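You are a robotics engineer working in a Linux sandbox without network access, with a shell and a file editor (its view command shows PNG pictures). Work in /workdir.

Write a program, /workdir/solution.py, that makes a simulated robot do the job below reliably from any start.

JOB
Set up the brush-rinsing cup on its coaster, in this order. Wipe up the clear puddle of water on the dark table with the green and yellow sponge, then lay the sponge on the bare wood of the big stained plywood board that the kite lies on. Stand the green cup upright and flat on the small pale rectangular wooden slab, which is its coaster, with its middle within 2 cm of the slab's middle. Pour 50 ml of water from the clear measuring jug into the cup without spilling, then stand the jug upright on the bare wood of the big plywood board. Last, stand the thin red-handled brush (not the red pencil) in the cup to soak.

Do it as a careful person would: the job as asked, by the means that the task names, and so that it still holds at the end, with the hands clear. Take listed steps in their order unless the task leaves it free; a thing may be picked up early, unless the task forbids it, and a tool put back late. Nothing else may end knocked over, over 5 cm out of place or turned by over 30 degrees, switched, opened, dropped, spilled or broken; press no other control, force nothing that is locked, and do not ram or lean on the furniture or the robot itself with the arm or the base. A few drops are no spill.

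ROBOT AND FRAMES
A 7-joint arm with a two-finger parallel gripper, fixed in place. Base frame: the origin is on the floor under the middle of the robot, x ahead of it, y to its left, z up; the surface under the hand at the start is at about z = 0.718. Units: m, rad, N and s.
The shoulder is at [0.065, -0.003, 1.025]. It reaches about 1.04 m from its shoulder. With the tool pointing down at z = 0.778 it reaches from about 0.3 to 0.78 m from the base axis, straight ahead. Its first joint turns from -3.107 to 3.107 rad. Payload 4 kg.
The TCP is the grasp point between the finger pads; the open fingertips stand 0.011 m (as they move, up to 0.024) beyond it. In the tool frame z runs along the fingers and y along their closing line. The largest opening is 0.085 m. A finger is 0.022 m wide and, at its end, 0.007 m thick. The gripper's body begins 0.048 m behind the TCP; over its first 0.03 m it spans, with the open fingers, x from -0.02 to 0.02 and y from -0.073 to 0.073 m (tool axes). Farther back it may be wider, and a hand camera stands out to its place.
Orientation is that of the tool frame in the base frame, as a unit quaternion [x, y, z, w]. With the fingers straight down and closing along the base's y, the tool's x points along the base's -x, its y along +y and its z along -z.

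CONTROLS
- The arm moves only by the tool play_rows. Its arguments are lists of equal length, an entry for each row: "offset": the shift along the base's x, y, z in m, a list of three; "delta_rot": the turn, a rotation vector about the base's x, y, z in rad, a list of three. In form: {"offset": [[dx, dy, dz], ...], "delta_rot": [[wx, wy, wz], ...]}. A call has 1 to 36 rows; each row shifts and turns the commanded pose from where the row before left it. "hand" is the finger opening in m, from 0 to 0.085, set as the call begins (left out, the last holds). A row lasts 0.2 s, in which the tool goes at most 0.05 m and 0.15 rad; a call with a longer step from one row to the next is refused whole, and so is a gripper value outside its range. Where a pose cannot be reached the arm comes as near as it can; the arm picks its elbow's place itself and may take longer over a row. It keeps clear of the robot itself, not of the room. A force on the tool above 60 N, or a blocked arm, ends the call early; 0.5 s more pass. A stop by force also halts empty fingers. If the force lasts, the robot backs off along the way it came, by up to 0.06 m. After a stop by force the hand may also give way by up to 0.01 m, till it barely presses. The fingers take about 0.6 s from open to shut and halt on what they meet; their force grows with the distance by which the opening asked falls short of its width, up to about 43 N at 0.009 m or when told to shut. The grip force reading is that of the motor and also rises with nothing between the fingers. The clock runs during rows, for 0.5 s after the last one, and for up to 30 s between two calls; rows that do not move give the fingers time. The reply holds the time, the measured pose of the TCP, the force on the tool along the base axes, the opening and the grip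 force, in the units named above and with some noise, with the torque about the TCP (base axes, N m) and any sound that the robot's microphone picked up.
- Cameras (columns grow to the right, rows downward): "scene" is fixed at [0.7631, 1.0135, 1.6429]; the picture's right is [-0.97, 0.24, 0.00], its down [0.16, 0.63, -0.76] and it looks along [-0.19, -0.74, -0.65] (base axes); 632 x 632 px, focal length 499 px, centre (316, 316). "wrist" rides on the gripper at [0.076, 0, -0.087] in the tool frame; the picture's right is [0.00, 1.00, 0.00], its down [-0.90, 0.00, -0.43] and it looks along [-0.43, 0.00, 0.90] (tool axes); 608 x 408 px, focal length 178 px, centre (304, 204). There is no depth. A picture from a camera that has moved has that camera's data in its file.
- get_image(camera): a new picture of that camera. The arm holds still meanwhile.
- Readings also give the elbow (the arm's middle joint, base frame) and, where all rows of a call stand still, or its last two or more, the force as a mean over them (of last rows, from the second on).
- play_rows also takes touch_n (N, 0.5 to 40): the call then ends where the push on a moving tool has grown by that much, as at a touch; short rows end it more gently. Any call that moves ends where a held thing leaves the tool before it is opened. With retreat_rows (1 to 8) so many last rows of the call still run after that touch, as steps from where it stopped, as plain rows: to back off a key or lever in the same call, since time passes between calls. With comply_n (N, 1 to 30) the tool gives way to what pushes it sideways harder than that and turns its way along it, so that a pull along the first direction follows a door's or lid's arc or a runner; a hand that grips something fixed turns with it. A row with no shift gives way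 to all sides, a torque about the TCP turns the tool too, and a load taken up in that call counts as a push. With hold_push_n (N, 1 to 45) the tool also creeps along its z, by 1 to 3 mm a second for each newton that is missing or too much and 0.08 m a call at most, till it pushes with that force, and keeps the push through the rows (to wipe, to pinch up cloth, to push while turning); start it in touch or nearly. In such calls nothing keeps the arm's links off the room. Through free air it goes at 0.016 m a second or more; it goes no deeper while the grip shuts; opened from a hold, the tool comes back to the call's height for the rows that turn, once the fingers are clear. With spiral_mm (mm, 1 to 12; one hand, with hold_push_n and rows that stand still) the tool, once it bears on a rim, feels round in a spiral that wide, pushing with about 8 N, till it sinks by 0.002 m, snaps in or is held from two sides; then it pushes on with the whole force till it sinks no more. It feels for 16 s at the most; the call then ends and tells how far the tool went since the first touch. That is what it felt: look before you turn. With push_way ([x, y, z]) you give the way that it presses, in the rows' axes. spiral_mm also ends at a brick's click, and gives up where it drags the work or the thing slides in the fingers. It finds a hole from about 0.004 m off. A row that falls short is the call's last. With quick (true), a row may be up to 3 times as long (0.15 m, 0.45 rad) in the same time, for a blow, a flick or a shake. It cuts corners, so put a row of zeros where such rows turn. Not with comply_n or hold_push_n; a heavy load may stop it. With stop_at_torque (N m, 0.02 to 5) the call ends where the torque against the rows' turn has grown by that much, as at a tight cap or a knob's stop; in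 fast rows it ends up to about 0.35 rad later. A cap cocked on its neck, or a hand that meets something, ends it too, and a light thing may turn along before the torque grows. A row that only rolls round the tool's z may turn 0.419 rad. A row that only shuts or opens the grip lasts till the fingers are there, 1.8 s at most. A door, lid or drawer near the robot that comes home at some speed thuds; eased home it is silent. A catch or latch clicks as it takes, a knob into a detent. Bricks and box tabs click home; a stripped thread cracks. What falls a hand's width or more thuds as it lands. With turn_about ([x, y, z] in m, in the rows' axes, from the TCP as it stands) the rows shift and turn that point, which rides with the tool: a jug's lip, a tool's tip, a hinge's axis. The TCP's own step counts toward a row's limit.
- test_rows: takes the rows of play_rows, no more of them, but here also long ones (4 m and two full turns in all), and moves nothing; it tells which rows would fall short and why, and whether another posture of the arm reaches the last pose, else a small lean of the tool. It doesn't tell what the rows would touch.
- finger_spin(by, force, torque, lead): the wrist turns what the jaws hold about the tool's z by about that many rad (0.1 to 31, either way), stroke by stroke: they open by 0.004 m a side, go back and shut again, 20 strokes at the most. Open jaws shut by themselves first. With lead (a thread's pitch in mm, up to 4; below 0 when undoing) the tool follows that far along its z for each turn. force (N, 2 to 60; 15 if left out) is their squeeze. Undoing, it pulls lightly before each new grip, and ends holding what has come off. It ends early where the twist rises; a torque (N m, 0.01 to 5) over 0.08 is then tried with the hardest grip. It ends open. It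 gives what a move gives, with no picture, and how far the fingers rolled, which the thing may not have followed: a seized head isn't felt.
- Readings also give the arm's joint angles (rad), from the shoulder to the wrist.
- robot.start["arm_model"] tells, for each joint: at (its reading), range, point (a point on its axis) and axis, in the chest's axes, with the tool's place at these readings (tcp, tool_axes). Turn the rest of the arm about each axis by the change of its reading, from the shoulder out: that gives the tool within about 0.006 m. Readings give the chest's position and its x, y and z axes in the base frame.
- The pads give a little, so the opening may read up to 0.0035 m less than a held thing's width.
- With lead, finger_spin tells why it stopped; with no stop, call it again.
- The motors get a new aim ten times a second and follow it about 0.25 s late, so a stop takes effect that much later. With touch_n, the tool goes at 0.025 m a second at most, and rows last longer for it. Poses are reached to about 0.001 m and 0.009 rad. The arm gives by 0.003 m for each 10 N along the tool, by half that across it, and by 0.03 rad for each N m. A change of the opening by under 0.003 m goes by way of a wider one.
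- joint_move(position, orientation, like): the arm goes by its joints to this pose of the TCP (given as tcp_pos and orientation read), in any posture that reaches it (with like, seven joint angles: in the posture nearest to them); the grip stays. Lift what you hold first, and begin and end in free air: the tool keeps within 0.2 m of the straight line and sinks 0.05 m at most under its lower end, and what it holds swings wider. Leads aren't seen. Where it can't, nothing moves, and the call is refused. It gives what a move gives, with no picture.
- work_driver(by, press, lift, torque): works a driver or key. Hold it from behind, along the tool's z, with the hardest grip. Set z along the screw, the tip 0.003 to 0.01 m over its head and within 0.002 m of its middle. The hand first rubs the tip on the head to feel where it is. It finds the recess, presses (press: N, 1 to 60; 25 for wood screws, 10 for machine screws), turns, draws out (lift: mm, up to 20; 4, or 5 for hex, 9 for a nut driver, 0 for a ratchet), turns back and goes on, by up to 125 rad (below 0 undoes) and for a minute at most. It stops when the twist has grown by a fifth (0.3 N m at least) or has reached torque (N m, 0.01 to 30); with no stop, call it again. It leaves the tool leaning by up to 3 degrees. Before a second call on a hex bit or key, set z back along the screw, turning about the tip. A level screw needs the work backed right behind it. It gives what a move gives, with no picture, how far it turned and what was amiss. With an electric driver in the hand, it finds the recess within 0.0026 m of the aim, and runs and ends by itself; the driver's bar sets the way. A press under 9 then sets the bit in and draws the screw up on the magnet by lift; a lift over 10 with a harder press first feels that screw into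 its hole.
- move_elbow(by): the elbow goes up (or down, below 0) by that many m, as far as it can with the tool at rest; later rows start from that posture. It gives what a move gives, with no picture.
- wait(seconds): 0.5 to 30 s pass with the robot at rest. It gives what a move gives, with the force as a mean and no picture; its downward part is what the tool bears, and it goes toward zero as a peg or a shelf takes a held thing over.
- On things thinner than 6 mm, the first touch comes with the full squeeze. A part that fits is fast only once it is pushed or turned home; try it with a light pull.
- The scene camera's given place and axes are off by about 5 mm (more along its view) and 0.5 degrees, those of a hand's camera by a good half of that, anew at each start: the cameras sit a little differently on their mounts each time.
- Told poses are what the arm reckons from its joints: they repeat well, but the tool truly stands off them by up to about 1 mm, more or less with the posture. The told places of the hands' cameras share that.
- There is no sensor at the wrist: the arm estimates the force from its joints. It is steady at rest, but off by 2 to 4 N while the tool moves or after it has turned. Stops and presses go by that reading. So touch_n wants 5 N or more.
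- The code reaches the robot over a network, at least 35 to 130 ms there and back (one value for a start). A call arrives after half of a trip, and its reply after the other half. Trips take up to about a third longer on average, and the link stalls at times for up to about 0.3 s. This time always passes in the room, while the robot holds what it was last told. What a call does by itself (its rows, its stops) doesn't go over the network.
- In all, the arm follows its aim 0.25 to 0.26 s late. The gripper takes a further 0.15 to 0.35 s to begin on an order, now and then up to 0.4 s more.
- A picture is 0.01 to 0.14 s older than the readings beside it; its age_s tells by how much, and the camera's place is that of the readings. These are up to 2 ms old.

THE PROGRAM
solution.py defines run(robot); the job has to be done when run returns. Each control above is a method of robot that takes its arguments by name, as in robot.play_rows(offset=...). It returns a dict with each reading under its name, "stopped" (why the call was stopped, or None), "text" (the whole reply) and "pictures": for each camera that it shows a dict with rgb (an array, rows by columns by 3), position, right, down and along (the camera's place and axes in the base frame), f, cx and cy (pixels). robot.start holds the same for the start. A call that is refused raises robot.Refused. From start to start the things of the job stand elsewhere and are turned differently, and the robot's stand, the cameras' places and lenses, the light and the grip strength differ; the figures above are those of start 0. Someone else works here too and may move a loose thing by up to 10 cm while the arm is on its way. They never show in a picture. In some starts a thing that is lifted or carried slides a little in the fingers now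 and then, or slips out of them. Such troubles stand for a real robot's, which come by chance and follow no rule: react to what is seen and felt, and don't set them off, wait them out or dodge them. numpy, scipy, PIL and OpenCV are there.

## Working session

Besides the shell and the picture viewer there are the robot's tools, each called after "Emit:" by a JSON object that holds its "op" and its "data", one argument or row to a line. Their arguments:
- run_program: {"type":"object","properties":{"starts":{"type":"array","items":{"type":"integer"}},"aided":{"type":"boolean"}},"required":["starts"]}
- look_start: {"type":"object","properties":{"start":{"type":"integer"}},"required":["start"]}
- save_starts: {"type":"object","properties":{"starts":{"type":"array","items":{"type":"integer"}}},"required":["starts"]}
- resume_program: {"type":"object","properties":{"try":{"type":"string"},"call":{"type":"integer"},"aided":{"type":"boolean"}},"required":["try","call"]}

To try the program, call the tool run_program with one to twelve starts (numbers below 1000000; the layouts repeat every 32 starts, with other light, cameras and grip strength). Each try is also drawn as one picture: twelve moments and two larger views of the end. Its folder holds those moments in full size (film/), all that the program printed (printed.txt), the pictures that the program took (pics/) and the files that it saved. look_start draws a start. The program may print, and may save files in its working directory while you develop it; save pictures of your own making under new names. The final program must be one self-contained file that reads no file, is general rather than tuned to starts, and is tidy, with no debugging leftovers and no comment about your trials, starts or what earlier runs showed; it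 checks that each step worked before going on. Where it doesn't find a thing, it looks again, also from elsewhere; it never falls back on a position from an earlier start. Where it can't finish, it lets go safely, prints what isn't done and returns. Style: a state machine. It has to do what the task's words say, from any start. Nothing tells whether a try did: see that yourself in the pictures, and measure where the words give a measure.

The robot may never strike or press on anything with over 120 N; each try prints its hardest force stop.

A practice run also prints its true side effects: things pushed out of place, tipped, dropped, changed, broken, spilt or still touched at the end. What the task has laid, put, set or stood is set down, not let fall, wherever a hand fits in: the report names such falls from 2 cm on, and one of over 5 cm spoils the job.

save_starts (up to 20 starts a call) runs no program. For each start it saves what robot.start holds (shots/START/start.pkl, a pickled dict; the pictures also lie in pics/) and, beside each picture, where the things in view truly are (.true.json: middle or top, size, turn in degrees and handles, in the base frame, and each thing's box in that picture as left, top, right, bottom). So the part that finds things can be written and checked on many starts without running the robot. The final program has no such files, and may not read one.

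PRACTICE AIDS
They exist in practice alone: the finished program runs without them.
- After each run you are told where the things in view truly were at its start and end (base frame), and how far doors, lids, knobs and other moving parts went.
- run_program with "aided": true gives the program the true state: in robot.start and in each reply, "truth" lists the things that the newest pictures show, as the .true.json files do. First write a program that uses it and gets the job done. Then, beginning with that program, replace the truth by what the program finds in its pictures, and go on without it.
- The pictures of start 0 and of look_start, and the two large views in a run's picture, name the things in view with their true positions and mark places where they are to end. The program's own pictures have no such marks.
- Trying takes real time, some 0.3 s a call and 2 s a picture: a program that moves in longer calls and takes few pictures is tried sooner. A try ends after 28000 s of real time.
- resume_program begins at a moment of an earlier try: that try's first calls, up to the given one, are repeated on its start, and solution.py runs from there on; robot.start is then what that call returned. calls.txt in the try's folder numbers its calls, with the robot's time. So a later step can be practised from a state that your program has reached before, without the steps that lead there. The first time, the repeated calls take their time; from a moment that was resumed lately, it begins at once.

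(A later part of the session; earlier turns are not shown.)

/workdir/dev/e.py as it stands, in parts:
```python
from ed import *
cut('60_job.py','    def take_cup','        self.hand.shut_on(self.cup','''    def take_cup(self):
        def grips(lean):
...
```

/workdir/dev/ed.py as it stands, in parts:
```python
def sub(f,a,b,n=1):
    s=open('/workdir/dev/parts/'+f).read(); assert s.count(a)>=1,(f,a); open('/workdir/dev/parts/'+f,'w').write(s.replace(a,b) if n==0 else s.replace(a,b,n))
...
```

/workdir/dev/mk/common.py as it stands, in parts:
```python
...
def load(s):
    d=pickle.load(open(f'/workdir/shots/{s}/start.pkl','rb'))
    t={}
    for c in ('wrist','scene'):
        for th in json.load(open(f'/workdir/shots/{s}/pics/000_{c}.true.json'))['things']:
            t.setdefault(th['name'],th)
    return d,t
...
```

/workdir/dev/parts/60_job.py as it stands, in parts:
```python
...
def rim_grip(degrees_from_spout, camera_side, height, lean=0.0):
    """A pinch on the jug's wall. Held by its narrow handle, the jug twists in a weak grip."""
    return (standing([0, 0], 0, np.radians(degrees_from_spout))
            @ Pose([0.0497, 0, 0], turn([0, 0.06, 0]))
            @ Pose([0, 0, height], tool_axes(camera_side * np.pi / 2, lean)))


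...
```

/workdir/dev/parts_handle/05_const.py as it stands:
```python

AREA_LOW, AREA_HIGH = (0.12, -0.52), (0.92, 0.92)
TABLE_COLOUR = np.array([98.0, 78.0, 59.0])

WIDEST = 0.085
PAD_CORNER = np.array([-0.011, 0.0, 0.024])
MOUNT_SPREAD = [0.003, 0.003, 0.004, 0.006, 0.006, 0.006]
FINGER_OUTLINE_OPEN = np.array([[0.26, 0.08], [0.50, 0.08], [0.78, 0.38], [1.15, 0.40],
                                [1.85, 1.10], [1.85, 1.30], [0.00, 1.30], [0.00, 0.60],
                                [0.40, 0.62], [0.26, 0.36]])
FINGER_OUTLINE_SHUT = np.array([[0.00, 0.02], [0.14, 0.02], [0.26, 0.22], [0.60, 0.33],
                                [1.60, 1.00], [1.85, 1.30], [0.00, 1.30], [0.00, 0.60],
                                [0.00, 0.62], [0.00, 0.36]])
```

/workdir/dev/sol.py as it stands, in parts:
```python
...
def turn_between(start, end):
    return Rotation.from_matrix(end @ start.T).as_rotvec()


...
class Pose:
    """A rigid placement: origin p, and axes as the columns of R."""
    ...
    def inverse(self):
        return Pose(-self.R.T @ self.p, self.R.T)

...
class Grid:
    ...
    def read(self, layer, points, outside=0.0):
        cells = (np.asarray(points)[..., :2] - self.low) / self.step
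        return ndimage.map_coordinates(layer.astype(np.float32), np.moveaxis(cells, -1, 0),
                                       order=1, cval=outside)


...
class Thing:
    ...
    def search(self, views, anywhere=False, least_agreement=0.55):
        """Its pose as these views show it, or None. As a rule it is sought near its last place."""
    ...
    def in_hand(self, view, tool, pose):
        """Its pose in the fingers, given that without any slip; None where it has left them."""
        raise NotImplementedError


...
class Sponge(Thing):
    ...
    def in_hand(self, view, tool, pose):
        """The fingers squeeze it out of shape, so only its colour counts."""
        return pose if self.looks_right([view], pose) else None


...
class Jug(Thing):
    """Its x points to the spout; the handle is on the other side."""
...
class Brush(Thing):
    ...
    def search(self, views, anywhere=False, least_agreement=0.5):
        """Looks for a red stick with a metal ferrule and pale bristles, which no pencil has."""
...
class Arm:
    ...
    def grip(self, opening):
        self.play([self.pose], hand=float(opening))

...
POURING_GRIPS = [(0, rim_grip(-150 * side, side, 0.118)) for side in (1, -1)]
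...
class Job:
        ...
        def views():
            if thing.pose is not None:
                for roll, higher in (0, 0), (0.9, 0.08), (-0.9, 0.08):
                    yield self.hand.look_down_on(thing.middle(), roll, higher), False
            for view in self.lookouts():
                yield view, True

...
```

```bash
cd /workdir/dev; cat parts/10_geometry.py parts/30_things.py
```

```text
# ---------------------------------------------------------------- geometry

def unit(v):
    v = np.asarray(v, float)
    return v / np.linalg.norm(v, axis=-1, keepdims=True)


def turn(vector):
    return Rotation.from_rotvec(vector).as_matrix()


def turn_between(start, end):
    return Rotation.from_matrix(end @ start.T).as_rotvec()


def wrap(angle):
    return (angle + np.pi) % (2 * np.pi) - np.pi


def heading(angle):
    return np.array([np.cos(angle), np.sin(angle), 0.0])


def bearing(v):
    return float(np.arctan2(v[1], v[0]))


def at_height(p, z):
    return np.array([p[0], p[1], z], float)


def apart(a, b):
    return float(np.hypot(a[0] - b[0], a[1] - b[1]))


def tool_axes(yaw, lean=0.0):
    """Fingers down with the camera's side toward yaw; lean points the fingers toward yaw."""
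    return turn(yaw * UP) @ np.diag([1.0, -1.0, -1.0]) @ turn([0, lean, 0])


def circle(radius, z, count=72):
    a = np.linspace(0, 2 * np.pi, count, endpoint=False)
    return np.c_[radius * np.cos(a), radius * np.sin(a), np.full(count, z)]


class Pose:
    """A rigid placement: origin p, and axes as the columns of R."""

    def __init__(self, p, R=None):
        self.p = np.array(p, float)
        self.R = np.eye(3) if R is None else np.array(R, float)

    def __matmul__(self, other):
        return Pose(self.p + self.R @ other.p, self.R @ other.R)

    def __call__(self, points):
        return np.asarray(points, float) @ self.R.T + self.p

    def inverse(self):
        return Pose(-self.R.T @ self.p, self.R.T)

    def shifted(self, by):
        return Pose(self.p + by, self.R)

    def raised_to(self, z):
        return Pose(at_height(self.p, z), self.R)

    def nudged(self, step):
        """Shifted and turned by six small numbers, in its own axes."""
        return self @ Pose(step[:3], turn(step[3:]))

    def toward(self, other, share):
        return Pose(self.p + share * (other.p - self.p),
                    turn(share * turn_between(self.R, other.R)) @ self.R)

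    def gap_to(self, other):
        return np.linalg.norm(other.p - self.p), np.linalg.norm(turn_between(self.R, other.R))

    def is_near(self, other, distance, angle):
        return bool(np.less(self.gap_to(other), (distance, angle)).all())

    @property
    def yaw(self):
        return bearing(self.R[:, 0])

    @property
    def tilt(self):
        return float(np.arccos(np.clip(self.R[2, 2], -1, 1)))


def standing(p, z, yaw=0.0):
    return Pose(at_height(p, z), turn(yaw * UP))


# ---------------------------------------------------------------- things

def box(length, width, height):
    """The corners of a box that stands on its origin."""
    return np.array([[x, y, z] for x in (-0.5, 0.5) for y in (-0.5, 0.5) for z in (0, 1)]
                    ) * [length, width, height]


def patch(xs, ys, z):
    return np.array([[x, y, z] for x in xs for y in ys], float)


def box_surface(length, width, height):
    xs, ys = (np.linspace(-d / 2, d / 2, int(d / 0.008) + 2) for d in (length, width))
    return np.vstack([patch(xs, ys, z) for z in np.arange(height, 0, -0.015)])


def rectangle(length, width, z):
    """Points along the edges of a level rectangle."""
    xs, ys = (np.linspace(-d / 2, d / 2, int(d / 0.005) + 2) for d in (length, width))
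    return np.vstack([patch(xs, ys[[0, -1]], z), patch(xs[[0, -1]], ys, z)])


def vessel_surface(foot_radius, rim_radius, height):
    rings = np.linspace((foot_radius, 0), (rim_radius, height), int(height / 0.012) + 1)
    return np.vstack([circle(radius, z, 32) for radius, z in rings])


def best_of(scored, least=-np.inf):
    """Of (score, item) pairs, the item with the highest score; None if none is above the least."""
    DBG("best of", [round(float(s), 2) for s in sorted(s for s, _ in scored)[-1:]]) if least > 0 else None
    return max([(least, None), *scored], key=lambda pair: pair[0])[1]


def best_rectangle(grid, evidence, length, width):
    """The pose at which a rectangle has the most evidence inside and the least round it."""
    border = 0.012
    half = int((np.hypot(length, width) / 2 + border) / grid.step) + 2
    x, y = np.mgrid[-half:half + 1, -half:half + 1] * grid.step
    scored = []
    for yaw in np.radians(np.arange(-90, 90, 6)):
        beyond = np.maximum(np.abs(x * np.cos(yaw) + y * np.sin(yaw)) - length / 2,
                            np.abs(y * np.cos(yaw) - x * np.sin(yaw)) - width / 2)
        inside, around = beyond <= 0, (beyond > 0) & (beyond < border)
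        score = cv2.filter2D(evidence, -1, inside / inside.sum() - around / around.sum(),
                             borderType=cv2.BORDER_REPLICATE)
        scored.append((score.max(), standing(grid.peak(score), TABLE_Z, yaw)))
    return best_of(scored)


class Thing:
    """A thing of the job, with its convex shape and points all over its surface."""

    name, shape, surface = "", None, None
    SLIDES, REACHES = [0.01, 0.01, 0, 0, 0, 0.15], (8, 5, 3, 2)
    RASTER = 0.004

    def __init__(self, slab=None):
        self.pose, self.slab = None, slab

    def body(self):
        return self.pose(self.shape)

    def middle(self):
        return self.body().mean(0)

    def edge(self, view):
        raise NotImplementedError

    def curve(self, view, pose):
        return silhouette(view, pose, self.shape)

    def slides(self, views, pose):
        """How far a guess may be off, in the ways that these views can tell."""
        return self.SLIDES

    def resting(self, spot, yaw=0.0):
        """Its pose where it rests at a spot: on the slab, or else on the table."""
        on_slab = self.slab and self.slab.pose and self.slab.distance(spot) < 0
        return standing(spot, TABLE_Z + (Slab.HEIGHT if on_slab else 0), yaw)

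    def fit(self, views, pose):
        """The pose tuned to these views, and how well the best of them agrees."""
        shares = np.array([view.covers(pose(self.curve(view, pose))) for view in views])
        views = [view for view, share in zip(views, shares) if share > 0.3]
        if not views:
            return pose, 0.0
        pose, agreement = fit_pose([self.edge(view) for view in views],
                                   [self.curve(view, pose) for view in views],
                                   pose, self.slides(views, pose), self.REACHES)
        return pose, np.max(agreement / np.maximum(shares[shares > 0.3], 0.8))

    def area(self, anywhere):
        if anywhere or self.pose is None:
            return Grid(AREA_LOW, AREA_HIGH, self.RASTER)
        return Grid.around(self.middle(), 0.22, self.RASTER)

    def guess(self, views, grid):
        """Roughly the pose within the grid that suits these views best."""
        raise NotImplementedError

    def looks_right(self, views, pose):
        """Whether what lies within its outline there is like this thing."""
        raise NotImplementedError

    def search(self, views, anywhere=False, least_agreement=0.55):
        """Its pose as these views show it, or None. As a rule it is sought near its last place."""
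        fits = [self.fit(views, self.guess(views, self.area(anywhere)))]
        if self.pose is not None:
            fits.append(self.fit(views, self.resting(self.pose.p, self.pose.yaw)))
            if fits[1][1] > fits[0][1] - 0.03:
                fits.reverse()
        DBG(self.name, *[(round(a, 2), p.p.round(4).tolist(), round(np.degrees(p.yaw), 1), bool(self.looks_right(views, p))) for p, a in fits])
        return next((pose for pose, agreement in fits
                     if agreement > least_agreement and self.looks_right(views, pose)), None)

    def seems_unmoved(self, view):
        """Whether as much of its outline as this view covers is where it was."""
        curve = self.curve(view, self.pose)
        pose, (agreement,) = fit_pose([self.edge(view)], [curve], self.pose,
                                      [0.004, 0.004, 0.001, 0, 0, 0.02], (8, 5, 3))
        DBG(self.name, "unmoved", round(agreement / max(view.covers(pose(curve)), 0.01), 2), round(view.covers(pose(curve)), 2), round(1e3 * apart(pose.p, self.pose.p), 1))
        return agreement >= 0.5 * view.covers(pose(curve)) and apart(pose.p, self.pose.p) < 0.007

    def in_hand(self, view, tool, pose):
        """Its pose in the fingers, given that without any slip; None where it has left them."""
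        raise NotImplementedError


class Slab(Thing):
    name = "slab"
    LENGTH, WIDTH, HEIGHT = 0.16, 0.11, 0.009
    shape, surface = box(LENGTH, WIDTH, HEIGHT), box_surface(LENGTH, WIDTH, HEIGHT)

    def edge(self, view):
        return Edge(view, view.rgb[..., 0], 10)

    def guess(self, views, grid):
        passed, shown = votes(views, is_pale_wood, grid.points(TABLE_Z + self.HEIGHT))
        return best_rectangle(grid, (passed + 0.05) / (shown + 0.1), self.LENGTH, self.WIDTH)

    def looks_right(self, views, pose):
        inner, outer = (pose(rectangle(self.LENGTH + d, self.WIDTH + d, self.HEIGHT))
                        for d in (-0.016, 0.03))
        return share_of(views, is_table, inner) < 0.15 and share_of(views, is_pale_wood, outer) < 0.2

    def distance(self, points):
        """How far these points lie outside its edges, seen from above."""
        local = (np.asarray(points)[..., :2] - self.pose.p[:2]) @ self.pose.R[:2, :2]
        return (np.abs(local) - [self.LENGTH / 2, self.WIDTH / 2]).max(-1)


class Sponge(Thing):
    name = "sponge"
    LENGTH, WIDTH, HEIGHT = 0.097, 0.065, 0.03
    shape = (box(LENGTH - 0.02, WIDTH - 0.02, HEIGHT)[:, None] + circle(0.01, 0, 16)).reshape(-1, 3)
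    surface = box_surface(LENGTH, WIDTH, HEIGHT)
    REACHES = (12, 8, 5, 3)

    def edge(self, view):
        return Edge(view, np.clip(sponginess(view.rgb), 0.2, 0.6), 0.04)

    def guess(self, views, grid):
        passed, shown = votes(views, is_sponge, grid.points(TABLE_Z + 0.7 * self.HEIGHT))
        pose = best_rectangle(grid, passed / (shown + 0.1), self.LENGTH, self.WIDTH)
        return self.resting(pose.p, pose.yaw)

    def looks_right(self, views, pose):
        return share_of(views, lambda rgb: sponginess(rgb) > 0.25, pose(self.surface)) > 0.6

    def in_hand(self, view, tool, pose):
        """The fingers squeeze it out of shape, so only its colour counts."""
        return pose if self.looks_right([view], pose) else None


class Cup(Thing):
    name = "cup"
    RADIUS, FOOT, HEIGHT = 0.0393, 0.032, 0.0847
    BORE, TAPER, FLOOR = 0.0308, 0.074, 0.003
    shape = np.vstack([circle(RADIUS, HEIGHT), circle(FOOT, 0.002)])
    surface = vessel_surface(FOOT, RADIUS, HEIGHT)
    SLIDES, REACHES = [0.01, 0.01, 0, 0, 0, 0], (16, 8, 4, 2)
    PLAY = [0.004, 0.001, 0.004, 0.005, 0.2, 0.005]
    RASTER = 0.003

    def edge(self, view):
        return Edge(view, tealness(view.rgb), 5)

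    def guess(self, views, grid):
        """At the rim's height, its mouth is the widest round within the teal."""
        passed, shown = votes(views, is_teal, grid.points(TABLE_Z + self.HEIGHT + 0.004))
        teal = morph(passed > 0.5 * shown, cv2.MORPH_CLOSE, 2)
        for largest in blobs(teal, 1)[:1]:
            teal = grid.hull(largest)
        return self.resting(grid.peak(blur(ndimage.distance_transform_edt(teal), 1.0)))

    def looks_right(self, views, pose):
        return share_of(views, is_teal, pose(self.surface)) > 0.25

    def in_hand(self, view, tool, pose):
        """It can slide and swing between the pads, so its outline is sought from several starts."""
        edge, hold, fits = self.edge(view), tool.inverse() @ pose, []
        for swing, slide in itertools.product((0, 0.17, -0.17), (0, 0.011, 0.022, 0.033)):
            moved = tool.nudged([0, 0, slide, 0, swing, 0])
            for reaches in (12, 8), (5, 3, 2):
                curve = hold(self.curve(view, moved @ hold))
                moved, (agreement,) = fit_pose([edge], [curve], moved, self.PLAY, reaches)
            fits.append((agreement / max(view.covers(moved(curve)), 0.35), moved @ hold))
        return best_of(fits, 0.45)

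    def content(self, view):
        """The millilitres of water in it, read from the water line on its far wall."""
        def water_line(height):
            return view.project(self.pose(circle(self.BORE + self.TAPER * height, height)))

        fits = []
        for start in np.arange(0.012, 0.08, 0.008):
            mouth = view.on_level(water_line(start), self.pose.p[2] + self.HEIGHT) - self.pose.p
            visible = np.hypot(mouth[:, 0], mouth[:, 1]) < 0.031
            if visible.mean() > 0.12:
                edge = Edge(view, -paleness(view.rgb), 0.05, usable=visible)
                (rise,), (agreement,) = fit_outlines([edge], lambda s: [water_line(start + s[0])],
                                                     [0.02], (3, 2, 2))
                fits.append((agreement / visible.mean() - 10 * abs(rise), start + rise))
        DBG("level", np.round(sorted(fits)[-3:], 4).tolist())
        if not fits or max(fits)[0] < 0.6:
            raise Trouble("the water line in the cup is not to be seen")
        low, high = self.BORE + self.TAPER * np.array([self.FLOOR, max(fits)[1]])
        return 1e6 * np.pi * (high ** 3 - low ** 3) / (3 * self.TAPER)


class Jug(Thing):
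    """Its x points to the spout; the handle is on the other side."""

    name = "jug"
    RADIUS, FOOT, HEIGHT = 0.0588, 0.052, 0.1446
    RIM = circle(RADIUS + np.interp(np.abs(wrap(np.radians(np.arange(0, 360, 3)))),
                                    np.radians([0, 4, 8, 12, 16, 22, 28, 44]),
                                    [0.0113, 0.0109, 0.009, 0.0069, 0.0048, 0.0023, 0.0009, 0]),
                 HEIGHT, 120)
    HANDLE = np.vstack([patch(np.linspace(-0.068, -0.097, 5), [-0.006, 0.006], 0.13)]
                       + [patch([-0.097], [-0.006, 0.006], z) for z in np.arange(0.04, 0.13, 0.01)])
    LIP, WATER_EDGE = RIM[0], (0.048, 0.018)
    REACHES, RASTER = (4, 3, 2), 0.002
    shape = np.vstack([RIM, circle(FOOT, 0.0)])
    surface = np.vstack([vessel_surface(FOOT, RADIUS, HEIGHT), LIP, HANDLE * [1.05, 1.8, 1]])

    def edge(self, view):
        return Edge(view, sheen(view.rgb), 0.005, line=True)

    def curve(self, view, pose):
        return self.RIM

    def slides(self, views, pose):
        spout = pose(self.RIM[range(-6, 7)])
        return self.SLIDES if any(view.covers(spout) > 0.9 for view in views) else Cup.SLIDES

    def guess(self, views, grid):
        """Its rim and the edge of its water are two pale rings, one above the other."""
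        def lines(points):
            return sum(sample(ridge, view.project(points)) for view, ridge in zip(views, ridges))

        def rings(radius, height, width):
            ring = np.exp(-((np.hypot(*np.mgrid[-34:35, -34:35]) * grid.step - radius) / width) ** 2)
            return cv2.filter2D(lines(grid.points(TABLE_Z + height)), -1, ring,
                                borderType=cv2.BORDER_CONSTANT).clip(0)

        def likeness(pose):
            beside = [pose.shifted(pose.R @ [0, y, 0]) for y in (-0.028, 0, 0.028)]
            veil = 0
            for view in views:
                rgb, seen = view.colours([side(self.HANDLE) for side in beside])
                left, handle, right = paleness(rgb)
                clear = seen.all(0) & is_veiled(rgb[1]) & (rgb[1].mean(-1) < 190)
                veil += np.mean(np.clip(handle - (left + right) / 2, 0, 0.1) * clear)
            return lines(pose(self.RIM)).sum() + 3 * veil

        ridges = [pale_lines(view) for view in views]
        spot = grid.peak(rings(self.RADIUS, self.HEIGHT, 0.002) * rings(*self.WATER_EDGE, 0.003))
        return max((self.resting(spot, yaw) for yaw in np.radians(np.arange(0, 360, 4))), key=likeness)

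    def looks_right(self, views, pose):
        radius, height = self.WATER_EDGE
        rings = pose([circle(radius + wider, height) for wider in (-0.002, 0, 0.002)])
        marks = [(sample(pale_lines(view), view.project(rings)).max(0) > 0.008)[view.colours(rings[1])[1]]
                 for view in views]
        return sum(m.sum() for m in marks) > 0.55 * sum(len(m) for m in marks)

    def in_hand(self, view, tool, pose):
        """Tries the ways it can swing and slide: its outline veils the ground, its rim glints."""
        def likeness(moved, outline):
            uv = view.project(moved(outline))
            out, shown = 2.5 * normals(uv), view.shows(uv)
            veil = np.clip((sample(pale, uv - out) - sample(pale, uv + out)) / 0.08, -0.3, 1)
            uv = view.project(moved(self.RIM * [0.985, 0.985, 1]))
            lengths = np.linalg.norm(uv - np.roll(uv, 1, 0), axis=1) * view.shows(uv)
            return (veil @ shown / (shown.sum() + 3)
                    + 2 * sample(glints, uv) @ lengths / (lengths.sum() + 20))

        pale, layer = blur(paleness(view.rgb), 1.0), sheen(view.rgb)
        glints = np.clip((blur(layer, 0.8) - blur(layer, 2.5)) / 0.05, 0, 1)
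        glints = cv2.dilate(glints * cv2.erode(view.open, disc(3)), disc(2))
        glints = blur(glints, 1.0) - blur(glints, 8.0)
        hold, scored = tool.inverse() @ pose, []
        for swing, slide in itertools.product(np.radians(range(-30, 31, 2)), np.arange(0, 0.04, 0.002)):
            moves = [tool.nudged([0, 0, slide, 0, swing, twist]) @ hold
                     for twist in np.radians([0, 1.5, -1.5, 3, -3])]
            outline = silhouette(view, moves[0], self.shape, 160)
            scored += [(likeness(moved, outline) - 0.3 * abs(swing) - 4 * slide, moved)
                       for moved in moves]
        return best_of(scored, 0.5)


class Brush(Thing):
    """Its origin is the tip of the bristles, and its x points out of them."""

    name = "brush"
    LENGTH, HEAD, THICKNESS = 0.173, 0.038, 0.007
    shape = box(LENGTH, 0.013, THICKNESS) - [LENGTH / 2, 0, THICKNESS / 2]
    surface = patch(np.linspace(-LENGTH, 0, 24), [0], 0)
    BRISTLES = patch(np.linspace(-0.015, -0.005, 5), [-0.003, 0, 0.003], 0)
    FERRULE = patch(np.linspace(-0.033, -0.025, 4), [-0.003, 0, 0.003], 0)
    SHAFT = patch(np.linspace(-0.09, -0.042, 12), [-0.001, 0.001], 0)
    RASTER = 0.0015

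    def search(self, views, anywhere=False, least_agreement=0.5):
        """Looks for a red stick with a metal ferrule and pale bristles, which no pencil has."""
        grid = self.area(anywhere)
        level = TABLE_Z + self.THICKNESS / 2
        passed, shown = votes(views, is_red, grid.points(level))
        scored = []
        for blob in blobs(morph(passed > 0.4 * shown, cv2.MORPH_CLOSE, 3), 120):
            places = grid.places(blob)
            middle = places.mean(0)
            axes = np.linalg.svd(places - middle, full_matrices=False)[2]
            along, across = axes @ (places - middle).T
            if not 0.07 < np.ptp(along) < 0.15 or across.std() > 0.004:
                continue
            for way, end in (axes[0], along.max()), (-axes[0], -along.min()):
                pose = standing(middle + (end + self.HEAD) * way, level, bearing(way))
                score = (share_of(views, is_bristle, pose(self.BRISTLES))
                         * share_of(views, lambda rgb: paleness(rgb) > -0.3, pose(self.FERRULE)))
                DBG("brush", round(score, 2), round(np.ptp(along), 3), pose.p.round(4))
                scored.append((score, pose))
        return best_of(scored, least_agreement)

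    def seems_unmoved(self, view):
        DBG("brush unmoved", share_of([view], is_red, self.pose(self.SHAFT)), share_of([view], is_red, self.pose(self.FERRULE)))
        return (share_of([view], is_red, self.pose(self.SHAFT)) > 0.5
                and share_of([view], is_red, self.pose(self.FERRULE)) < 0.5)

    def in_hand(self, view, tool, pose):
        """The end of the red shows how far it has slid, and its width how far it has swung."""
        xs, ys = np.arange(-0.095, 0.01, 0.0005), np.arange(-0.009, 0.009, 0.0001)
        red = redness(view.colours(pose(patch(xs, ys, 0)).reshape(len(xs), -1, 3))[0])
        shaft = ndimage.gaussian_filter(red, (2, 10)).max(1)
        if shaft[:30].mean() < 25:
            return None
        end = 30 + np.argmax(shaft[30:] < 0.5 * shaft[:30].mean())
        slope = ndimage.gaussian_filter1d(red[:end].mean(0), 4, order=1)
        farther = self.THICKNESS / max(ys[slope.argmin()] - ys[slope.argmax()], 0.004)
        neck = pose([xs[end], 0, 0])
        if abs(farther - 1) > 0.12:
            neck = view.pose.p + farther * (neck - view.pose.p)
        along = unit(neck - pose(pose.inverse()(tool(PAD_CORNER)) * [1, 0, 0]))
        across = unit(pose.R[:, 1] - (pose.R[:, 1] @ along) * along)
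        DBG("brush in hand", round(xs[end] + self.HEAD, 4), round(farther, 2), round(shaft[:30].mean()))
        return Pose(neck + self.HEAD * along, np.c_[along, across, np.cross(along, across)])

    def stands_in(self, cup, views):
        """Whether every view shows its handle leaning out of the cup, in one and the same way."""
        def likeness(yaw, lean):
            up = np.sin(lean) * heading(yaw) + np.cos(lean) * UP
            rest = cup.pose.p + cup.HEIGHT * UP + 0.0335 * heading(yaw)
            shaft = rest + np.linspace(0.005, 0.06, 12)[:, None] * up
            return min(sample(red, view.project(shaft)).mean() for view, red in zip(views, reds))

        reds = [morph(is_red(v.rgb), cv2.MORPH_DILATE, 2).astype(np.float32) for v in views]
        best = max(likeness(yaw, lean) for yaw in np.radians(np.arange(0, 360, 3))
                   for lean in np.radians(np.arange(6, 42, 4)))
        DBG("brush stands", best)
        return best > 0.7


def find_water(views, grid, least_area):
    """The wet patches of the table, largest first. Water looks pale from every side; gloss not."""
    veil, light, tint = np.full((3, *grid.x.shape), np.inf)
    table = 0
    for view in views:
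        rgb, seen = view.colours(grid.points(TABLE_Z))
        rgb, seen = blur(rgb, 1.0), ndimage.minimum_filter(seen, 5)
        wood = seen & is_table(rgb)
        table = table + 2.0 * wood - seen
        if wood.any():
            for least, measure in (veil, paleness), (light, brightness), (tint, sponginess):
                layer = measure(rgb)
                np.minimum(least, layer - np.median(layer[wood]), out=least, where=seen)
    wet = (np.abs(veil - 0.28) < 0.16) & (np.abs(light - 0.2) < 0.35) & (tint < 0.04)
    wet = morph(wet, cv2.MORPH_OPEN, 1)
    patches = []
    for blob in blobs(wet, least_area / grid.step ** 2):
        around = morph(blob, cv2.MORPH_DILATE, 0.012 / grid.step) & ~wet & np.isfinite(veil)
        if around.any() and np.mean(table[around] >= 0) > 0.7:
            patches.append(grid.places(ndimage.binary_fill_holes(blob)))
    return patches


class Ground:
    """Where the table and the big board are bare."""

    def __init__(self):
        self.grid = Grid(AREA_LOW, AREA_HIGH, 0.003)
        self.table, self.board = np.zeros((2, *self.grid.x.shape), bool)

    def map_table(self, views, unblocked_views, puddle):
        """What the things of the job stand on counts as table."""
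        points = self.grid.points(TABLE_Z)
        passed, shown = votes(unblocked_views, is_table, points)
        bare = (passed >= 0.5 * shown) & (votes(views, is_table, points)[1] > 0)
        bare |= cKDTree(puddle).query(points[..., :2], distance_upper_bound=0.01)[0] < 0.01
        self.table = blur(bare, 1.5) > 0.5

    def map_board(self, view):
        """Notes the bare plywood as far as this view covers it; specks of stain don't count."""
        rgb, seen = view.colours(self.grid.points(BOARD_Z))
        seen &= self.grid.distance_to(view.pose.p) < 1.3 * (view.pose.p[2] - BOARD_Z)
        bare = np.where(seen, is_plywood(rgb), self.board)
        bare = morph(morph(bare, cv2.MORPH_OPEN, 1), cv2.MORPH_CLOSE, 2)
        bare &= ~(seen & (rgb.min(-1) > 170) & ~is_plywood(rgb))
        areas = blobs(morph(bare, cv2.MORPH_OPEN, 5), 0.03 / self.grid.step ** 2)
        if areas:
            self.board = areas[0]

    def clutter(self):
        """Points where other things may be: what covers the wood may be twice as high as wide."""
        grid, bare = self.grid, self.table | self.board
        top = morph(self.board, cv2.MORPH_DILATE, 0.08 / grid.step)
        top = grid.hull(np.any([top, *blobs(morph(self.table, cv2.MORPH_OPEN, 5), 1)[:1]], 0))
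        depth = ndimage.distance_transform_edt(top & ~bare) * grid.step
        layers = []
        for height in np.arange(0.015, 0.13, 0.015):
            radius = max(0.02, height / 4)
            taken = morph(depth > radius, cv2.MORPH_DILATE, (radius + 0.02) / grid.step)
            layers.append(grid.points(TABLE_Z + height)[::4, ::4][taken[::4, ::4]])
        return np.vstack(layers)

    def is_on_board(self, thing):
        board = ndimage.binary_fill_holes(self.board)
        foot = thing.surface[thing.surface[:, 2] < 0.02]
        return self.grid.read(board, thing.pose(foot)).mean() > 0.9

    def board_spot(self, taken):
        """The middle of the roomiest bare wood near the robot, clear of (place, radius) pairs."""
        bare = self.board.copy()
        for place, radius in taken:
            bare &= self.grid.distance_to(place) > radius
        room = ndimage.distance_transform_edt(np.pad(bare, 1))[1:-1, 1:-1] * self.grid.step
        if room.max() < 0.05:
            raise Trouble("no bare wood is free on the big board")
        reach = self.grid.distance_to([0, 0])
        roomiest = self.grid.peak(room - 0.08 * reach)
        return self.grid.peak(np.minimum(room, 0.08) - 0.06 * reach
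                              - (self.grid.distance_to(roomiest) > 0.02))


def fit_mount(views, things):
    """How the hand camera sits on its mount: the step that makes its views of things agree."""
    pairs = [(view, k, thing.curve(view, thing.pose))
             for view in views for k, thing in enumerate(things)]
    pairs = [(view, k, curve) for view, k, curve in pairs if view.covers(things[k].pose(curve)) > 0.5]

    def pixels(step):
        for view in views:
            view.pose = view.told.nudged(step[:6])
        poses = [thing.pose.nudged(s) for thing, s in zip(things, step[6:].reshape(-1, 6))]
        return [view.project(poses[k](curve)) for view, k, curve in pairs]

    step, agreement = fit_outlines([things[k].edge(view) for view, k, _ in pairs], pixels,
                                   MOUNT_SPREAD + sum((thing.SLIDES for thing in things), []),
                                   (12, 8, 5, 3, 2))
    pixels(step)
    DBG("mount", np.round(step[:6] * 1000, 2), agreement.round(2))
    return step[:6]
```

```bash
cd /workdir/dev; cat common.py | head -60; cat > k1.py <<'E'
from common import *
import sol,sys,re,time
from sol import *
sol.DBG=lambda *a:None
r=int(sys.argv[1])
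for s in map(int,sys.argv[2:]):
    d=glob.glob(f'/workdir/runs/{r:03d}_start{s}')[0]; L=open(d+'/log.txt').read(); V=views((r,s))
    M=json.load(open(d+'/picmeta.json'))
    seg=re.search(r'== POUR.*?== (STAND_JUG|RECOVER)',L,re.S)[0]
    ids=[int(x) for x in re.findall(r'pic (\d+)',seg)]
    jug=Jug(); hold=None; out=[]
    for i in ids:
        tool=Pose(M[i]['p'],M[i]['R'])
        if hold is None:
            t2=Pose(M[ids[2]]['p'],M[ids[2]]['R'])
            hold=min((g.inverse() for _,g in POURING_GRIPS),key=lambda h:abs((t2@h).R[2,1]))
        t=time.time(); p=jug.in_hand(V[i],tool,tool@hold); t=time.time()-t
        h=tool.inverse()@p if p else None
        out.append((i,round(np.degrees((tool@hold).tilt)),h and (round((h@hold.inverse()).p[2]*1e3),*np.degrees(turn_between(hold.R,h.R))[1:].round(1).tolist())))
    print(s,out,round(t,2))
E
python k1.py 27 53 54 58 60 64
```

```text
import pickle, json, numpy as np, cv2
def load(s):
    d=pickle.load(open(f'/workdir/shots/{s}/start.pkl','rb'))
    t={}
    for c in ('wrist','scene'):
        for th in json.load(open(f'/workdir/shots/{s}/pics/000_{c}.true.json'))['things']:
            t.setdefault(th['name'],th)
    return d,t
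def save(n,im): cv2.imwrite('/workdir/dev/'+n,im[...,::-1] if im.ndim==3 else im)
def tile(ims,nc):
    ims=list(ims)
    while len(ims)%nc: ims.append(np.zeros_like(ims[0]))
    return np.vstack([np.hstack(ims[i:i+nc]) for i in range(0,len(ims),nc)])
import glob,os
def pics(run,cam=None):
    out=[]
    d=rundir(run)
    for f in sorted(glob.glob(d+'/pics/*.png')):
        if cam and cam not in os.path.basename(f): continue
        p=json.load(open(f[:-4]+'.json'))
        for k in ('position','right','down','along'): p[k]=np.array(p[k])
        p['rgb']=cv2.imread(f)[...,::-1].copy(); p['name']=os.path.basename(f)[:-4]
        out.append(p)
    return out
def views(run):
    import sol
    d=rundir(run)
    meta=json.load(open(d+'/picmeta.json')); P=pics(run); P=P[len(P)-len(meta):]
    m=np.array(meta[-1]['mount']); out=[]
    for p,x in zip(P,meta):
        v=sol.View(p,m,np.array(meta[-1].get('gains',1.0)),x['gap']) if 'wrist' in p['name'] else sol.View(p)
        v.tool=sol.Pose(x['p'],x['R']); v.gap=x['gap']; v.wrist='wrist' in p['name']; out.append(v)
    return out
def lab(im,t):
    im=np.ascontiguousarray(np.clip(im,0,255).astype(np.uint8)); cv2.putText(im,str(t),(3,16),0,0.55,(255,255,0),2); return im
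def sheet(run,idx,nc=3,sc=1.0,crop=None):
    V=views(run); ims=[]
    for i in idx:
        im=V[i].rgb
        if im.shape[0]!=408: im=cv2.copyMakeBorder(cv2.resize(im,(408,408)),0,0,100,100,0)
        if crop: im=im[crop[1]:crop[3],crop[0]:crop[2]]
        ims.append(lab(cv2.resize(im,None,fx=sc,fy=sc,interpolation=cv2.INTER_CUBIC if sc>1 else cv2.INTER_AREA),i))
    save('a.png',tile(ims,nc))
def overlay(v,outs,size=440,pad=12,t=''):
    uv=np.vstack([o[0] for o in outs]); lo=np.maximum(uv.min(0)-pad,0); hi=np.minimum(uv.max(0)+pad,v.rgb.shape[1::-1]); s=size/(hi-lo).max()
    im=cv2.warpAffine(v.rgb,np.array([[s,0,-s*lo[0]],[0,s,-s*lo[1]]]),(size,size),flags=cv2.INTER_CUBIC); im=lab(im*1.25,t)
    for o,c in zip(outs,[(255,0,0),(255,255,0),(255,0,255),(0,0,255)]*3):
        for p in (o[0] if len(o)<3 else o[0][o[2]]): cv2.circle(im,tuple(np.round((p-lo)*s*16).astype(int).tolist()),14,c,-1,cv2.LINE_AA,4)
    return im

def rundir(run):
    return f'/workdir/runs/{run[0]:03d}_start{run[1]}' if isinstance(run,tuple) else glob.glob(f'/workdir/runs/{run:03d}_*')[0]
S7=[0,3,5,7,9,13,15,17,23,26,28]
def setup(s,run=7):
    import sol
    d,t=load(s); P=pics((run,s),'wrist'); g=sol.colour_gains([sol.View(p,gap=.085) for p in P]); V=[sol.View(p,None,g,0.085) for p in P]
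    slab=sol.Slab(); cup=sol.Cup(slab); D=sol.DBG; sol.DBG=lambda *a:0
    for th in (slab,cup): th.pose=th.search(V)
    sol.fit_mount(V,[slab,cup])
    for th in (slab,cup): th.pose=th.search(V)
53 [(32, 0, (0, -0.0, 1.5)), (33, 22, (2, 0.0, 1.5)), (34, 58, (2, -2.0, -1.5)), (35, 22, (2, 0.0, 1.5)), (36, 58, (2, -2.0, -1.5)), (37, 22, (4, 2.0, 1.5)), (38, 59, (4, -0.0, -1.5)), (39, 23, (6, 2.0, 1.5))] 0.55
54 [(32, 1, (2, -0.0, -0.0)), (33, 21, (2, -0.0, 0.0)), (34, 57, (2, -0.0, -3.0)), (35, 21, (2, -0.0, 1.5)), (36, 58, (2, -0.0, 3.0)), (37, 22, (2, -0.0, 0.0)), (38, 57, (2, -0.0, 3.0)), (39, 21, (2, -0.0, 1.5))] 0.52
58 [(32, 1, (2, 0.0, -0.0)), (33, 22, (2, 0.0, -0.0)), (34, 58, (2, 0.0, 1.5)), (35, 22, (2, 0.0, 0.0)), (36, 58, (2, 2.0, -1.5)), (37, 22, (2, 0.0, 1.5)), (38, 58, (2, -0.0, -0.0)), (39, 22, (2, 4.0, 1.5)), (40, 60, (2, 4.0, 1.5)), (41, 24, (2, 4.0, 3.0)), (42, 60, (2, 4.0, 1.5)), (43, 24, (2, 6.0, 1.5)), (44, 60, (2, 6.0, 1.5)), (45, 24, (0, 6.0, 1.5)), (46, 60, (2, 6.0, 1.5)), (47, 24, (0, 6.0, 1.5))] 0.52
60 [(32, 0, (2, 0.0, 0.0)), (33, 22, (2, -0.0, 0.0)), (34, 58, (0, -0.0, -1.5)), (35, 22, (2, 0.0, 0.0)), (36, 58, (0, 4.0, -0.0)), (37, 22, (10, 2.0, 1.5)), (38, 60, (10, 2.0, 0.0)), (39, 24, (16, 2.0, -0.0)), (40, 60, (18, 2.0, 1.5)), (41, 24, (16, 2.0, 0.0)), (42, 59, (18, 2.0, 3.0)), (43, 23, (22, 2.0, 0.0))] 0.6
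64 [(32, 0, (2, 0.0, -0.0)), (33, 22, (2, 0.0, 0.0)), (34, 58, (2, -0.0, -1.5)), (35, 22, (4, 2.0, 0.0)), (36, 59, (2, 2.0, 1.5)), (37, 23, (4, 4.0, 0.0)), (38, 59, (2, 2.0, -1.5)), (39, 23, (2, 4.0, 1.5)), (40, 59, (2, 4.0, 3.0)), (41, 23, (0, 6.0, 1.5)), (42, 61, (0, 6.0, -0.0)), (43, 26, (0, 6.0, 1.5)), (44, 61, (0, 6.0, 0.0)), (45, 26, (6, 2.0, 3.0))] 0.56
```

```bash
cd /workdir/dev; python - <<'E'
from ed import *
sub('60_job.py','''"""A pinch on the jug's wall. Held by its narrow handle, the jug twists in a weak grip."""''','''"""A pinch on the jug's wall, which is stiffer than one on its narrow handle."""''')
open('parts/05_const.py','w').write('''AREA_LOW, AREA_HIGH = (0.12, -0.52), (0.92, 0.92)
TABLE_COLOUR = np.array([98.0, 78.0, 59.0])

WIDEST = 0.085
PAD_CORNER = np.array([-0.011, 0.0, 0.024])

# How far the hand camera may sit off its told place: three shifts and three turns.
MOUNT_SPREAD = [0.003, 0.003, 0.004, 0.006, 0.006, 0.006]

# What one finger hides of the hand camera's picture, in focal lengths from its centre.
FINGER_OUTLINE_OPEN = np.array([[0.26, 0.08], [0.50, 0.08], [0.78, 0.38], [1.15, 0.40],
                                [1.85, 1.10], [1.85, 1.30], [0.00, 1.30], [0.00, 0.60],
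                                [0.40, 0.62], [0.26, 0.36]])
FINGER_OUTLINE_SHUT = np.array([[0.00, 0.02], [0.14, 0.02], [0.26, 0.22], [0.60, 0.33],
                                [1.60, 1.00], [1.85, 1.30], [0.00, 1.30], [0.00, 0.60],
                                [0.00, 0.62], [0.00, 0.36]])

''')
s=open('parts/00_head.py').read().rstrip('\n')+'\n'; open('parts/00_head.py','w').write(s)
E
cat > final.py <<'E'
import glob,re,ast,collections
src=''.join(open(f).read() for f in sorted(glob.glob('/workdir/dev/parts/*.py')) if '07_dbg' not in f)
src=''.join(l for l in src.splitlines(True) if 'DBG' not in l)
src=re.sub(r'\n+(# -{20,})',r'\n\n\n\1',src)
src=re.sub(r'\n{4,}','\n\n\n',src).rstrip('\n')+'\n'
open('/workdir/dev/final_solution.py','w').write(src)
t=ast.parse(src)
words=collections.Counter(re.findall(r'\w+',src))
for n in ast.walk(t):
    if isinstance(n,(ast.FunctionDef,ast.ClassDef)) and words[n.name]<2 and words[n.name.upper()]<2: print('unused def',n.name)
    if isinstance(n,ast.FunctionDef):
        st={x.id for x in ast.walk(n) if isinstance(x,ast.Name) and isinstance(x.ctx,ast.Store)}|{a.arg for a in n.args.args}
        ld={x.id for x in ast.walk(n) if isinstance(x,ast.Name) and isinstance(x.ctx,ast.Load)}
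        u=st-ld-{'_','self'}
        if u: print('unused local',n.name,u)
    if isinstance(n,ast.Name) and isinstance(n.ctx,ast.Store) and words[n.id]<2: print('unused name',n.id)
    if isinstance(n,ast.Attribute) and isinstance(n.ctx,ast.Store) and words[n.attr]<2: print('unused attr',n.attr)
    if isinstance(n,(ast.Import,ast.ImportFrom)):
        for a in n.names:
            if words[a.asname or a.name]<2: print('unused import',a.name)
print(len(src.splitlines()),'lines; longest',max(map(len,src.splitlines())))
for i,l in enumerate(src.splitlines(),1):
    if len(l)>100: print(i,len(l),l)
E
python final.py; sh build.sh; sed -n 1,50p final_solution.py; grep -n "hold_push_n\|open(" final_solution.py
```

```text
unused local blobs {'count'}
unused local fit_mount {'agreement'}
unused def __matmul__
unused def __call__
unused local edge {'view'}
unused local slides {'pose', 'views'}
unused local guess {'grid', 'views'}
unused local looks_right {'pose', 'views'}
unused local in_hand {'pose', 'tool', 'view'}
unused local in_hand {'tool'}
unused local curve {'pose', 'view'}
2092 lines; longest 106
567 101         return share_of(views, is_table, inner) < 0.15 and share_of(views, is_pale_wood, outer) < 0.2
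685 101             ring = np.exp(-((np.hypot(*np.mgrid[-34:35, -34:35]) * grid.step - radius) / width) ** 2)
701 103         return max((self.resting(spot, yaw) for yaw in np.radians(np.arange(0, 360, 4))), key=likeness)
706 106         marks = [(sample(pale_lines(view), view.project(rings)).max(0) > 0.008)[view.colours(rings[1])[1]]
726 104         for swing, slide in itertools.product(np.radians(range(-30, 31, 2)), np.arange(0, 0.04, 0.002)):
887 102     pairs = [(view, k, curve) for view, k, curve in pairs if view.covers(things[k].pose(curve)) > 0.5]
1069 101             raise Trouble("the arm fell short of its aim: " + (self.reading["stopped"] or "no stop"))
1082 102                 position=goal.p.tolist(), orientation=Rotation.from_matrix(goal.R).as_quat().tolist(),
1119 101                     + [[0, gap / 2 + 0.012, tip - 0.045, 0.018], [0, gap / 3 + 0.025, -0.062, 0.024],
1164 103         return [self.room(poses, spheres, obstacles) for obstacles in (self.obstacles(), self.clutter)]
1240 103         bodies += [t.pose(t.HANDLE * [1.06, 2, 1]) for t in self.others(*spared) if isinstance(t, Jug)]
1250 102                   for z in least_z + np.arange(0, 0.2, 0.03) for ahead in np.arange(-0.09, 0.25, 0.03)
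1252 102         for p in sorted(places, key=lambda p: np.linalg.norm(p - here) + apart(p, middle) + 2 * p[2]):
1390 101                         [grasp, grasp.shifted(0.04 * UP), grasp.shifted(0.1 * UP), ready, *descent]))
1442 102                 if hand.obstacles(jug).query([pose(jug.surface) for pose in way[1:]])[0].min() < 0.01:
1445 104                             [jug.pose @ grip @ STAND_OFF] + [p @ grip for p in [jug.pose, *way, target]]
1469 102         distance = obstacles.query(free[:, None] + tool(spheres[:, :3]), distance_upper_bound=0.07)[0]
1475 105                      - 0.02 * hand.arm.pose.gap_to(tool)[1] - 0.3 * hand.kinematics.strain(joints[None]))
1673 105                 if pose and view.covers(pose(thing.shape)) > 0.9 and apart(pose.p, thing.pose.p) > 0.015:
1917 102             if not self.sight(slab, hand.look_at(wider, goal.R, self.skimming_height(), self.things)):
2035 103                     and hand.easiest([(0, [goal @ STAND_OFF, goal])], hand.spheres(0.024), dearest=1.0)
2051 104         options = [(0.05 * self.arm.pose.gap_to(goal)[1], [goal.shifted(clear), goal, goal @ STAND_OFF])
"""Wipes up the puddle and sets up the brush-rinsing cup on its coaster."""

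import collections
import contextlib
import copy
import enum
import itertools

import cv2
import numpy as np
from scipy import ndimage, optimize
from scipy.sparse import csgraph
from scipy.spatial import cKDTree
from scipy.spatial.transform import Rotation

UP = np.array([0.0, 0.0, 1.0])
TABLE_Z = 0.718
BOARD_Z = TABLE_Z + 0.002
AREA_LOW, AREA_HIGH = (0.12, -0.52), (0.92, 0.92)
TABLE_COLOUR = np.array([98.0, 78.0, 59.0])

WIDEST = 0.085
PAD_CORNER = np.array([-0.011, 0.0, 0.024])

# How far the hand camera may sit off its told place: three shifts and three turns.
MOUNT_SPREAD = [0.003, 0.003, 0.004, 0.006, 0.006, 0.006]

# What one finger hides of the hand camera's picture, in focal lengths from its centre.
FINGER_OUTLINE_OPEN = np.array([[0.26, 0.08], [0.50, 0.08], [0.78, 0.38], [1.15, 0.40],
                                [1.85, 1.10], [1.85, 1.30], [0.00, 1.30], [0.00, 0.60],
                                [0.40, 0.62], [0.26, 0.36]])
FINGER_OUTLINE_SHUT = np.array([[0.00, 0.02], [0.14, 0.02], [0.26, 0.22], [0.60, 0.33],
                                [1.60, 1.00], [1.85, 1.30], [0.00, 1.30], [0.00, 0.60],
                                [0.00, 0.62], [0.00, 0.36]])


# ---------------------------------------------------------------- geometry

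def unit(v):
    v = np.asarray(v, float)
    return v / np.linalg.norm(v, axis=-1, keepdims=True)


def turn(vector):
    return Rotation.from_rotvec(vector).as_matrix()


def turn_between(start, end):
    return Rotation.from_matrix(end @ start.T).as_rotvec()

1051:        ramp = 0 if options.keys() & {"touch_n", "hold_push_n"} else 3
1190:        def in_the_open(pose):
1205:            arm.follow([in_the_open(arm.pose)], **self.pace)
1206:            arm.take_posture(in_the_open(goal))
```

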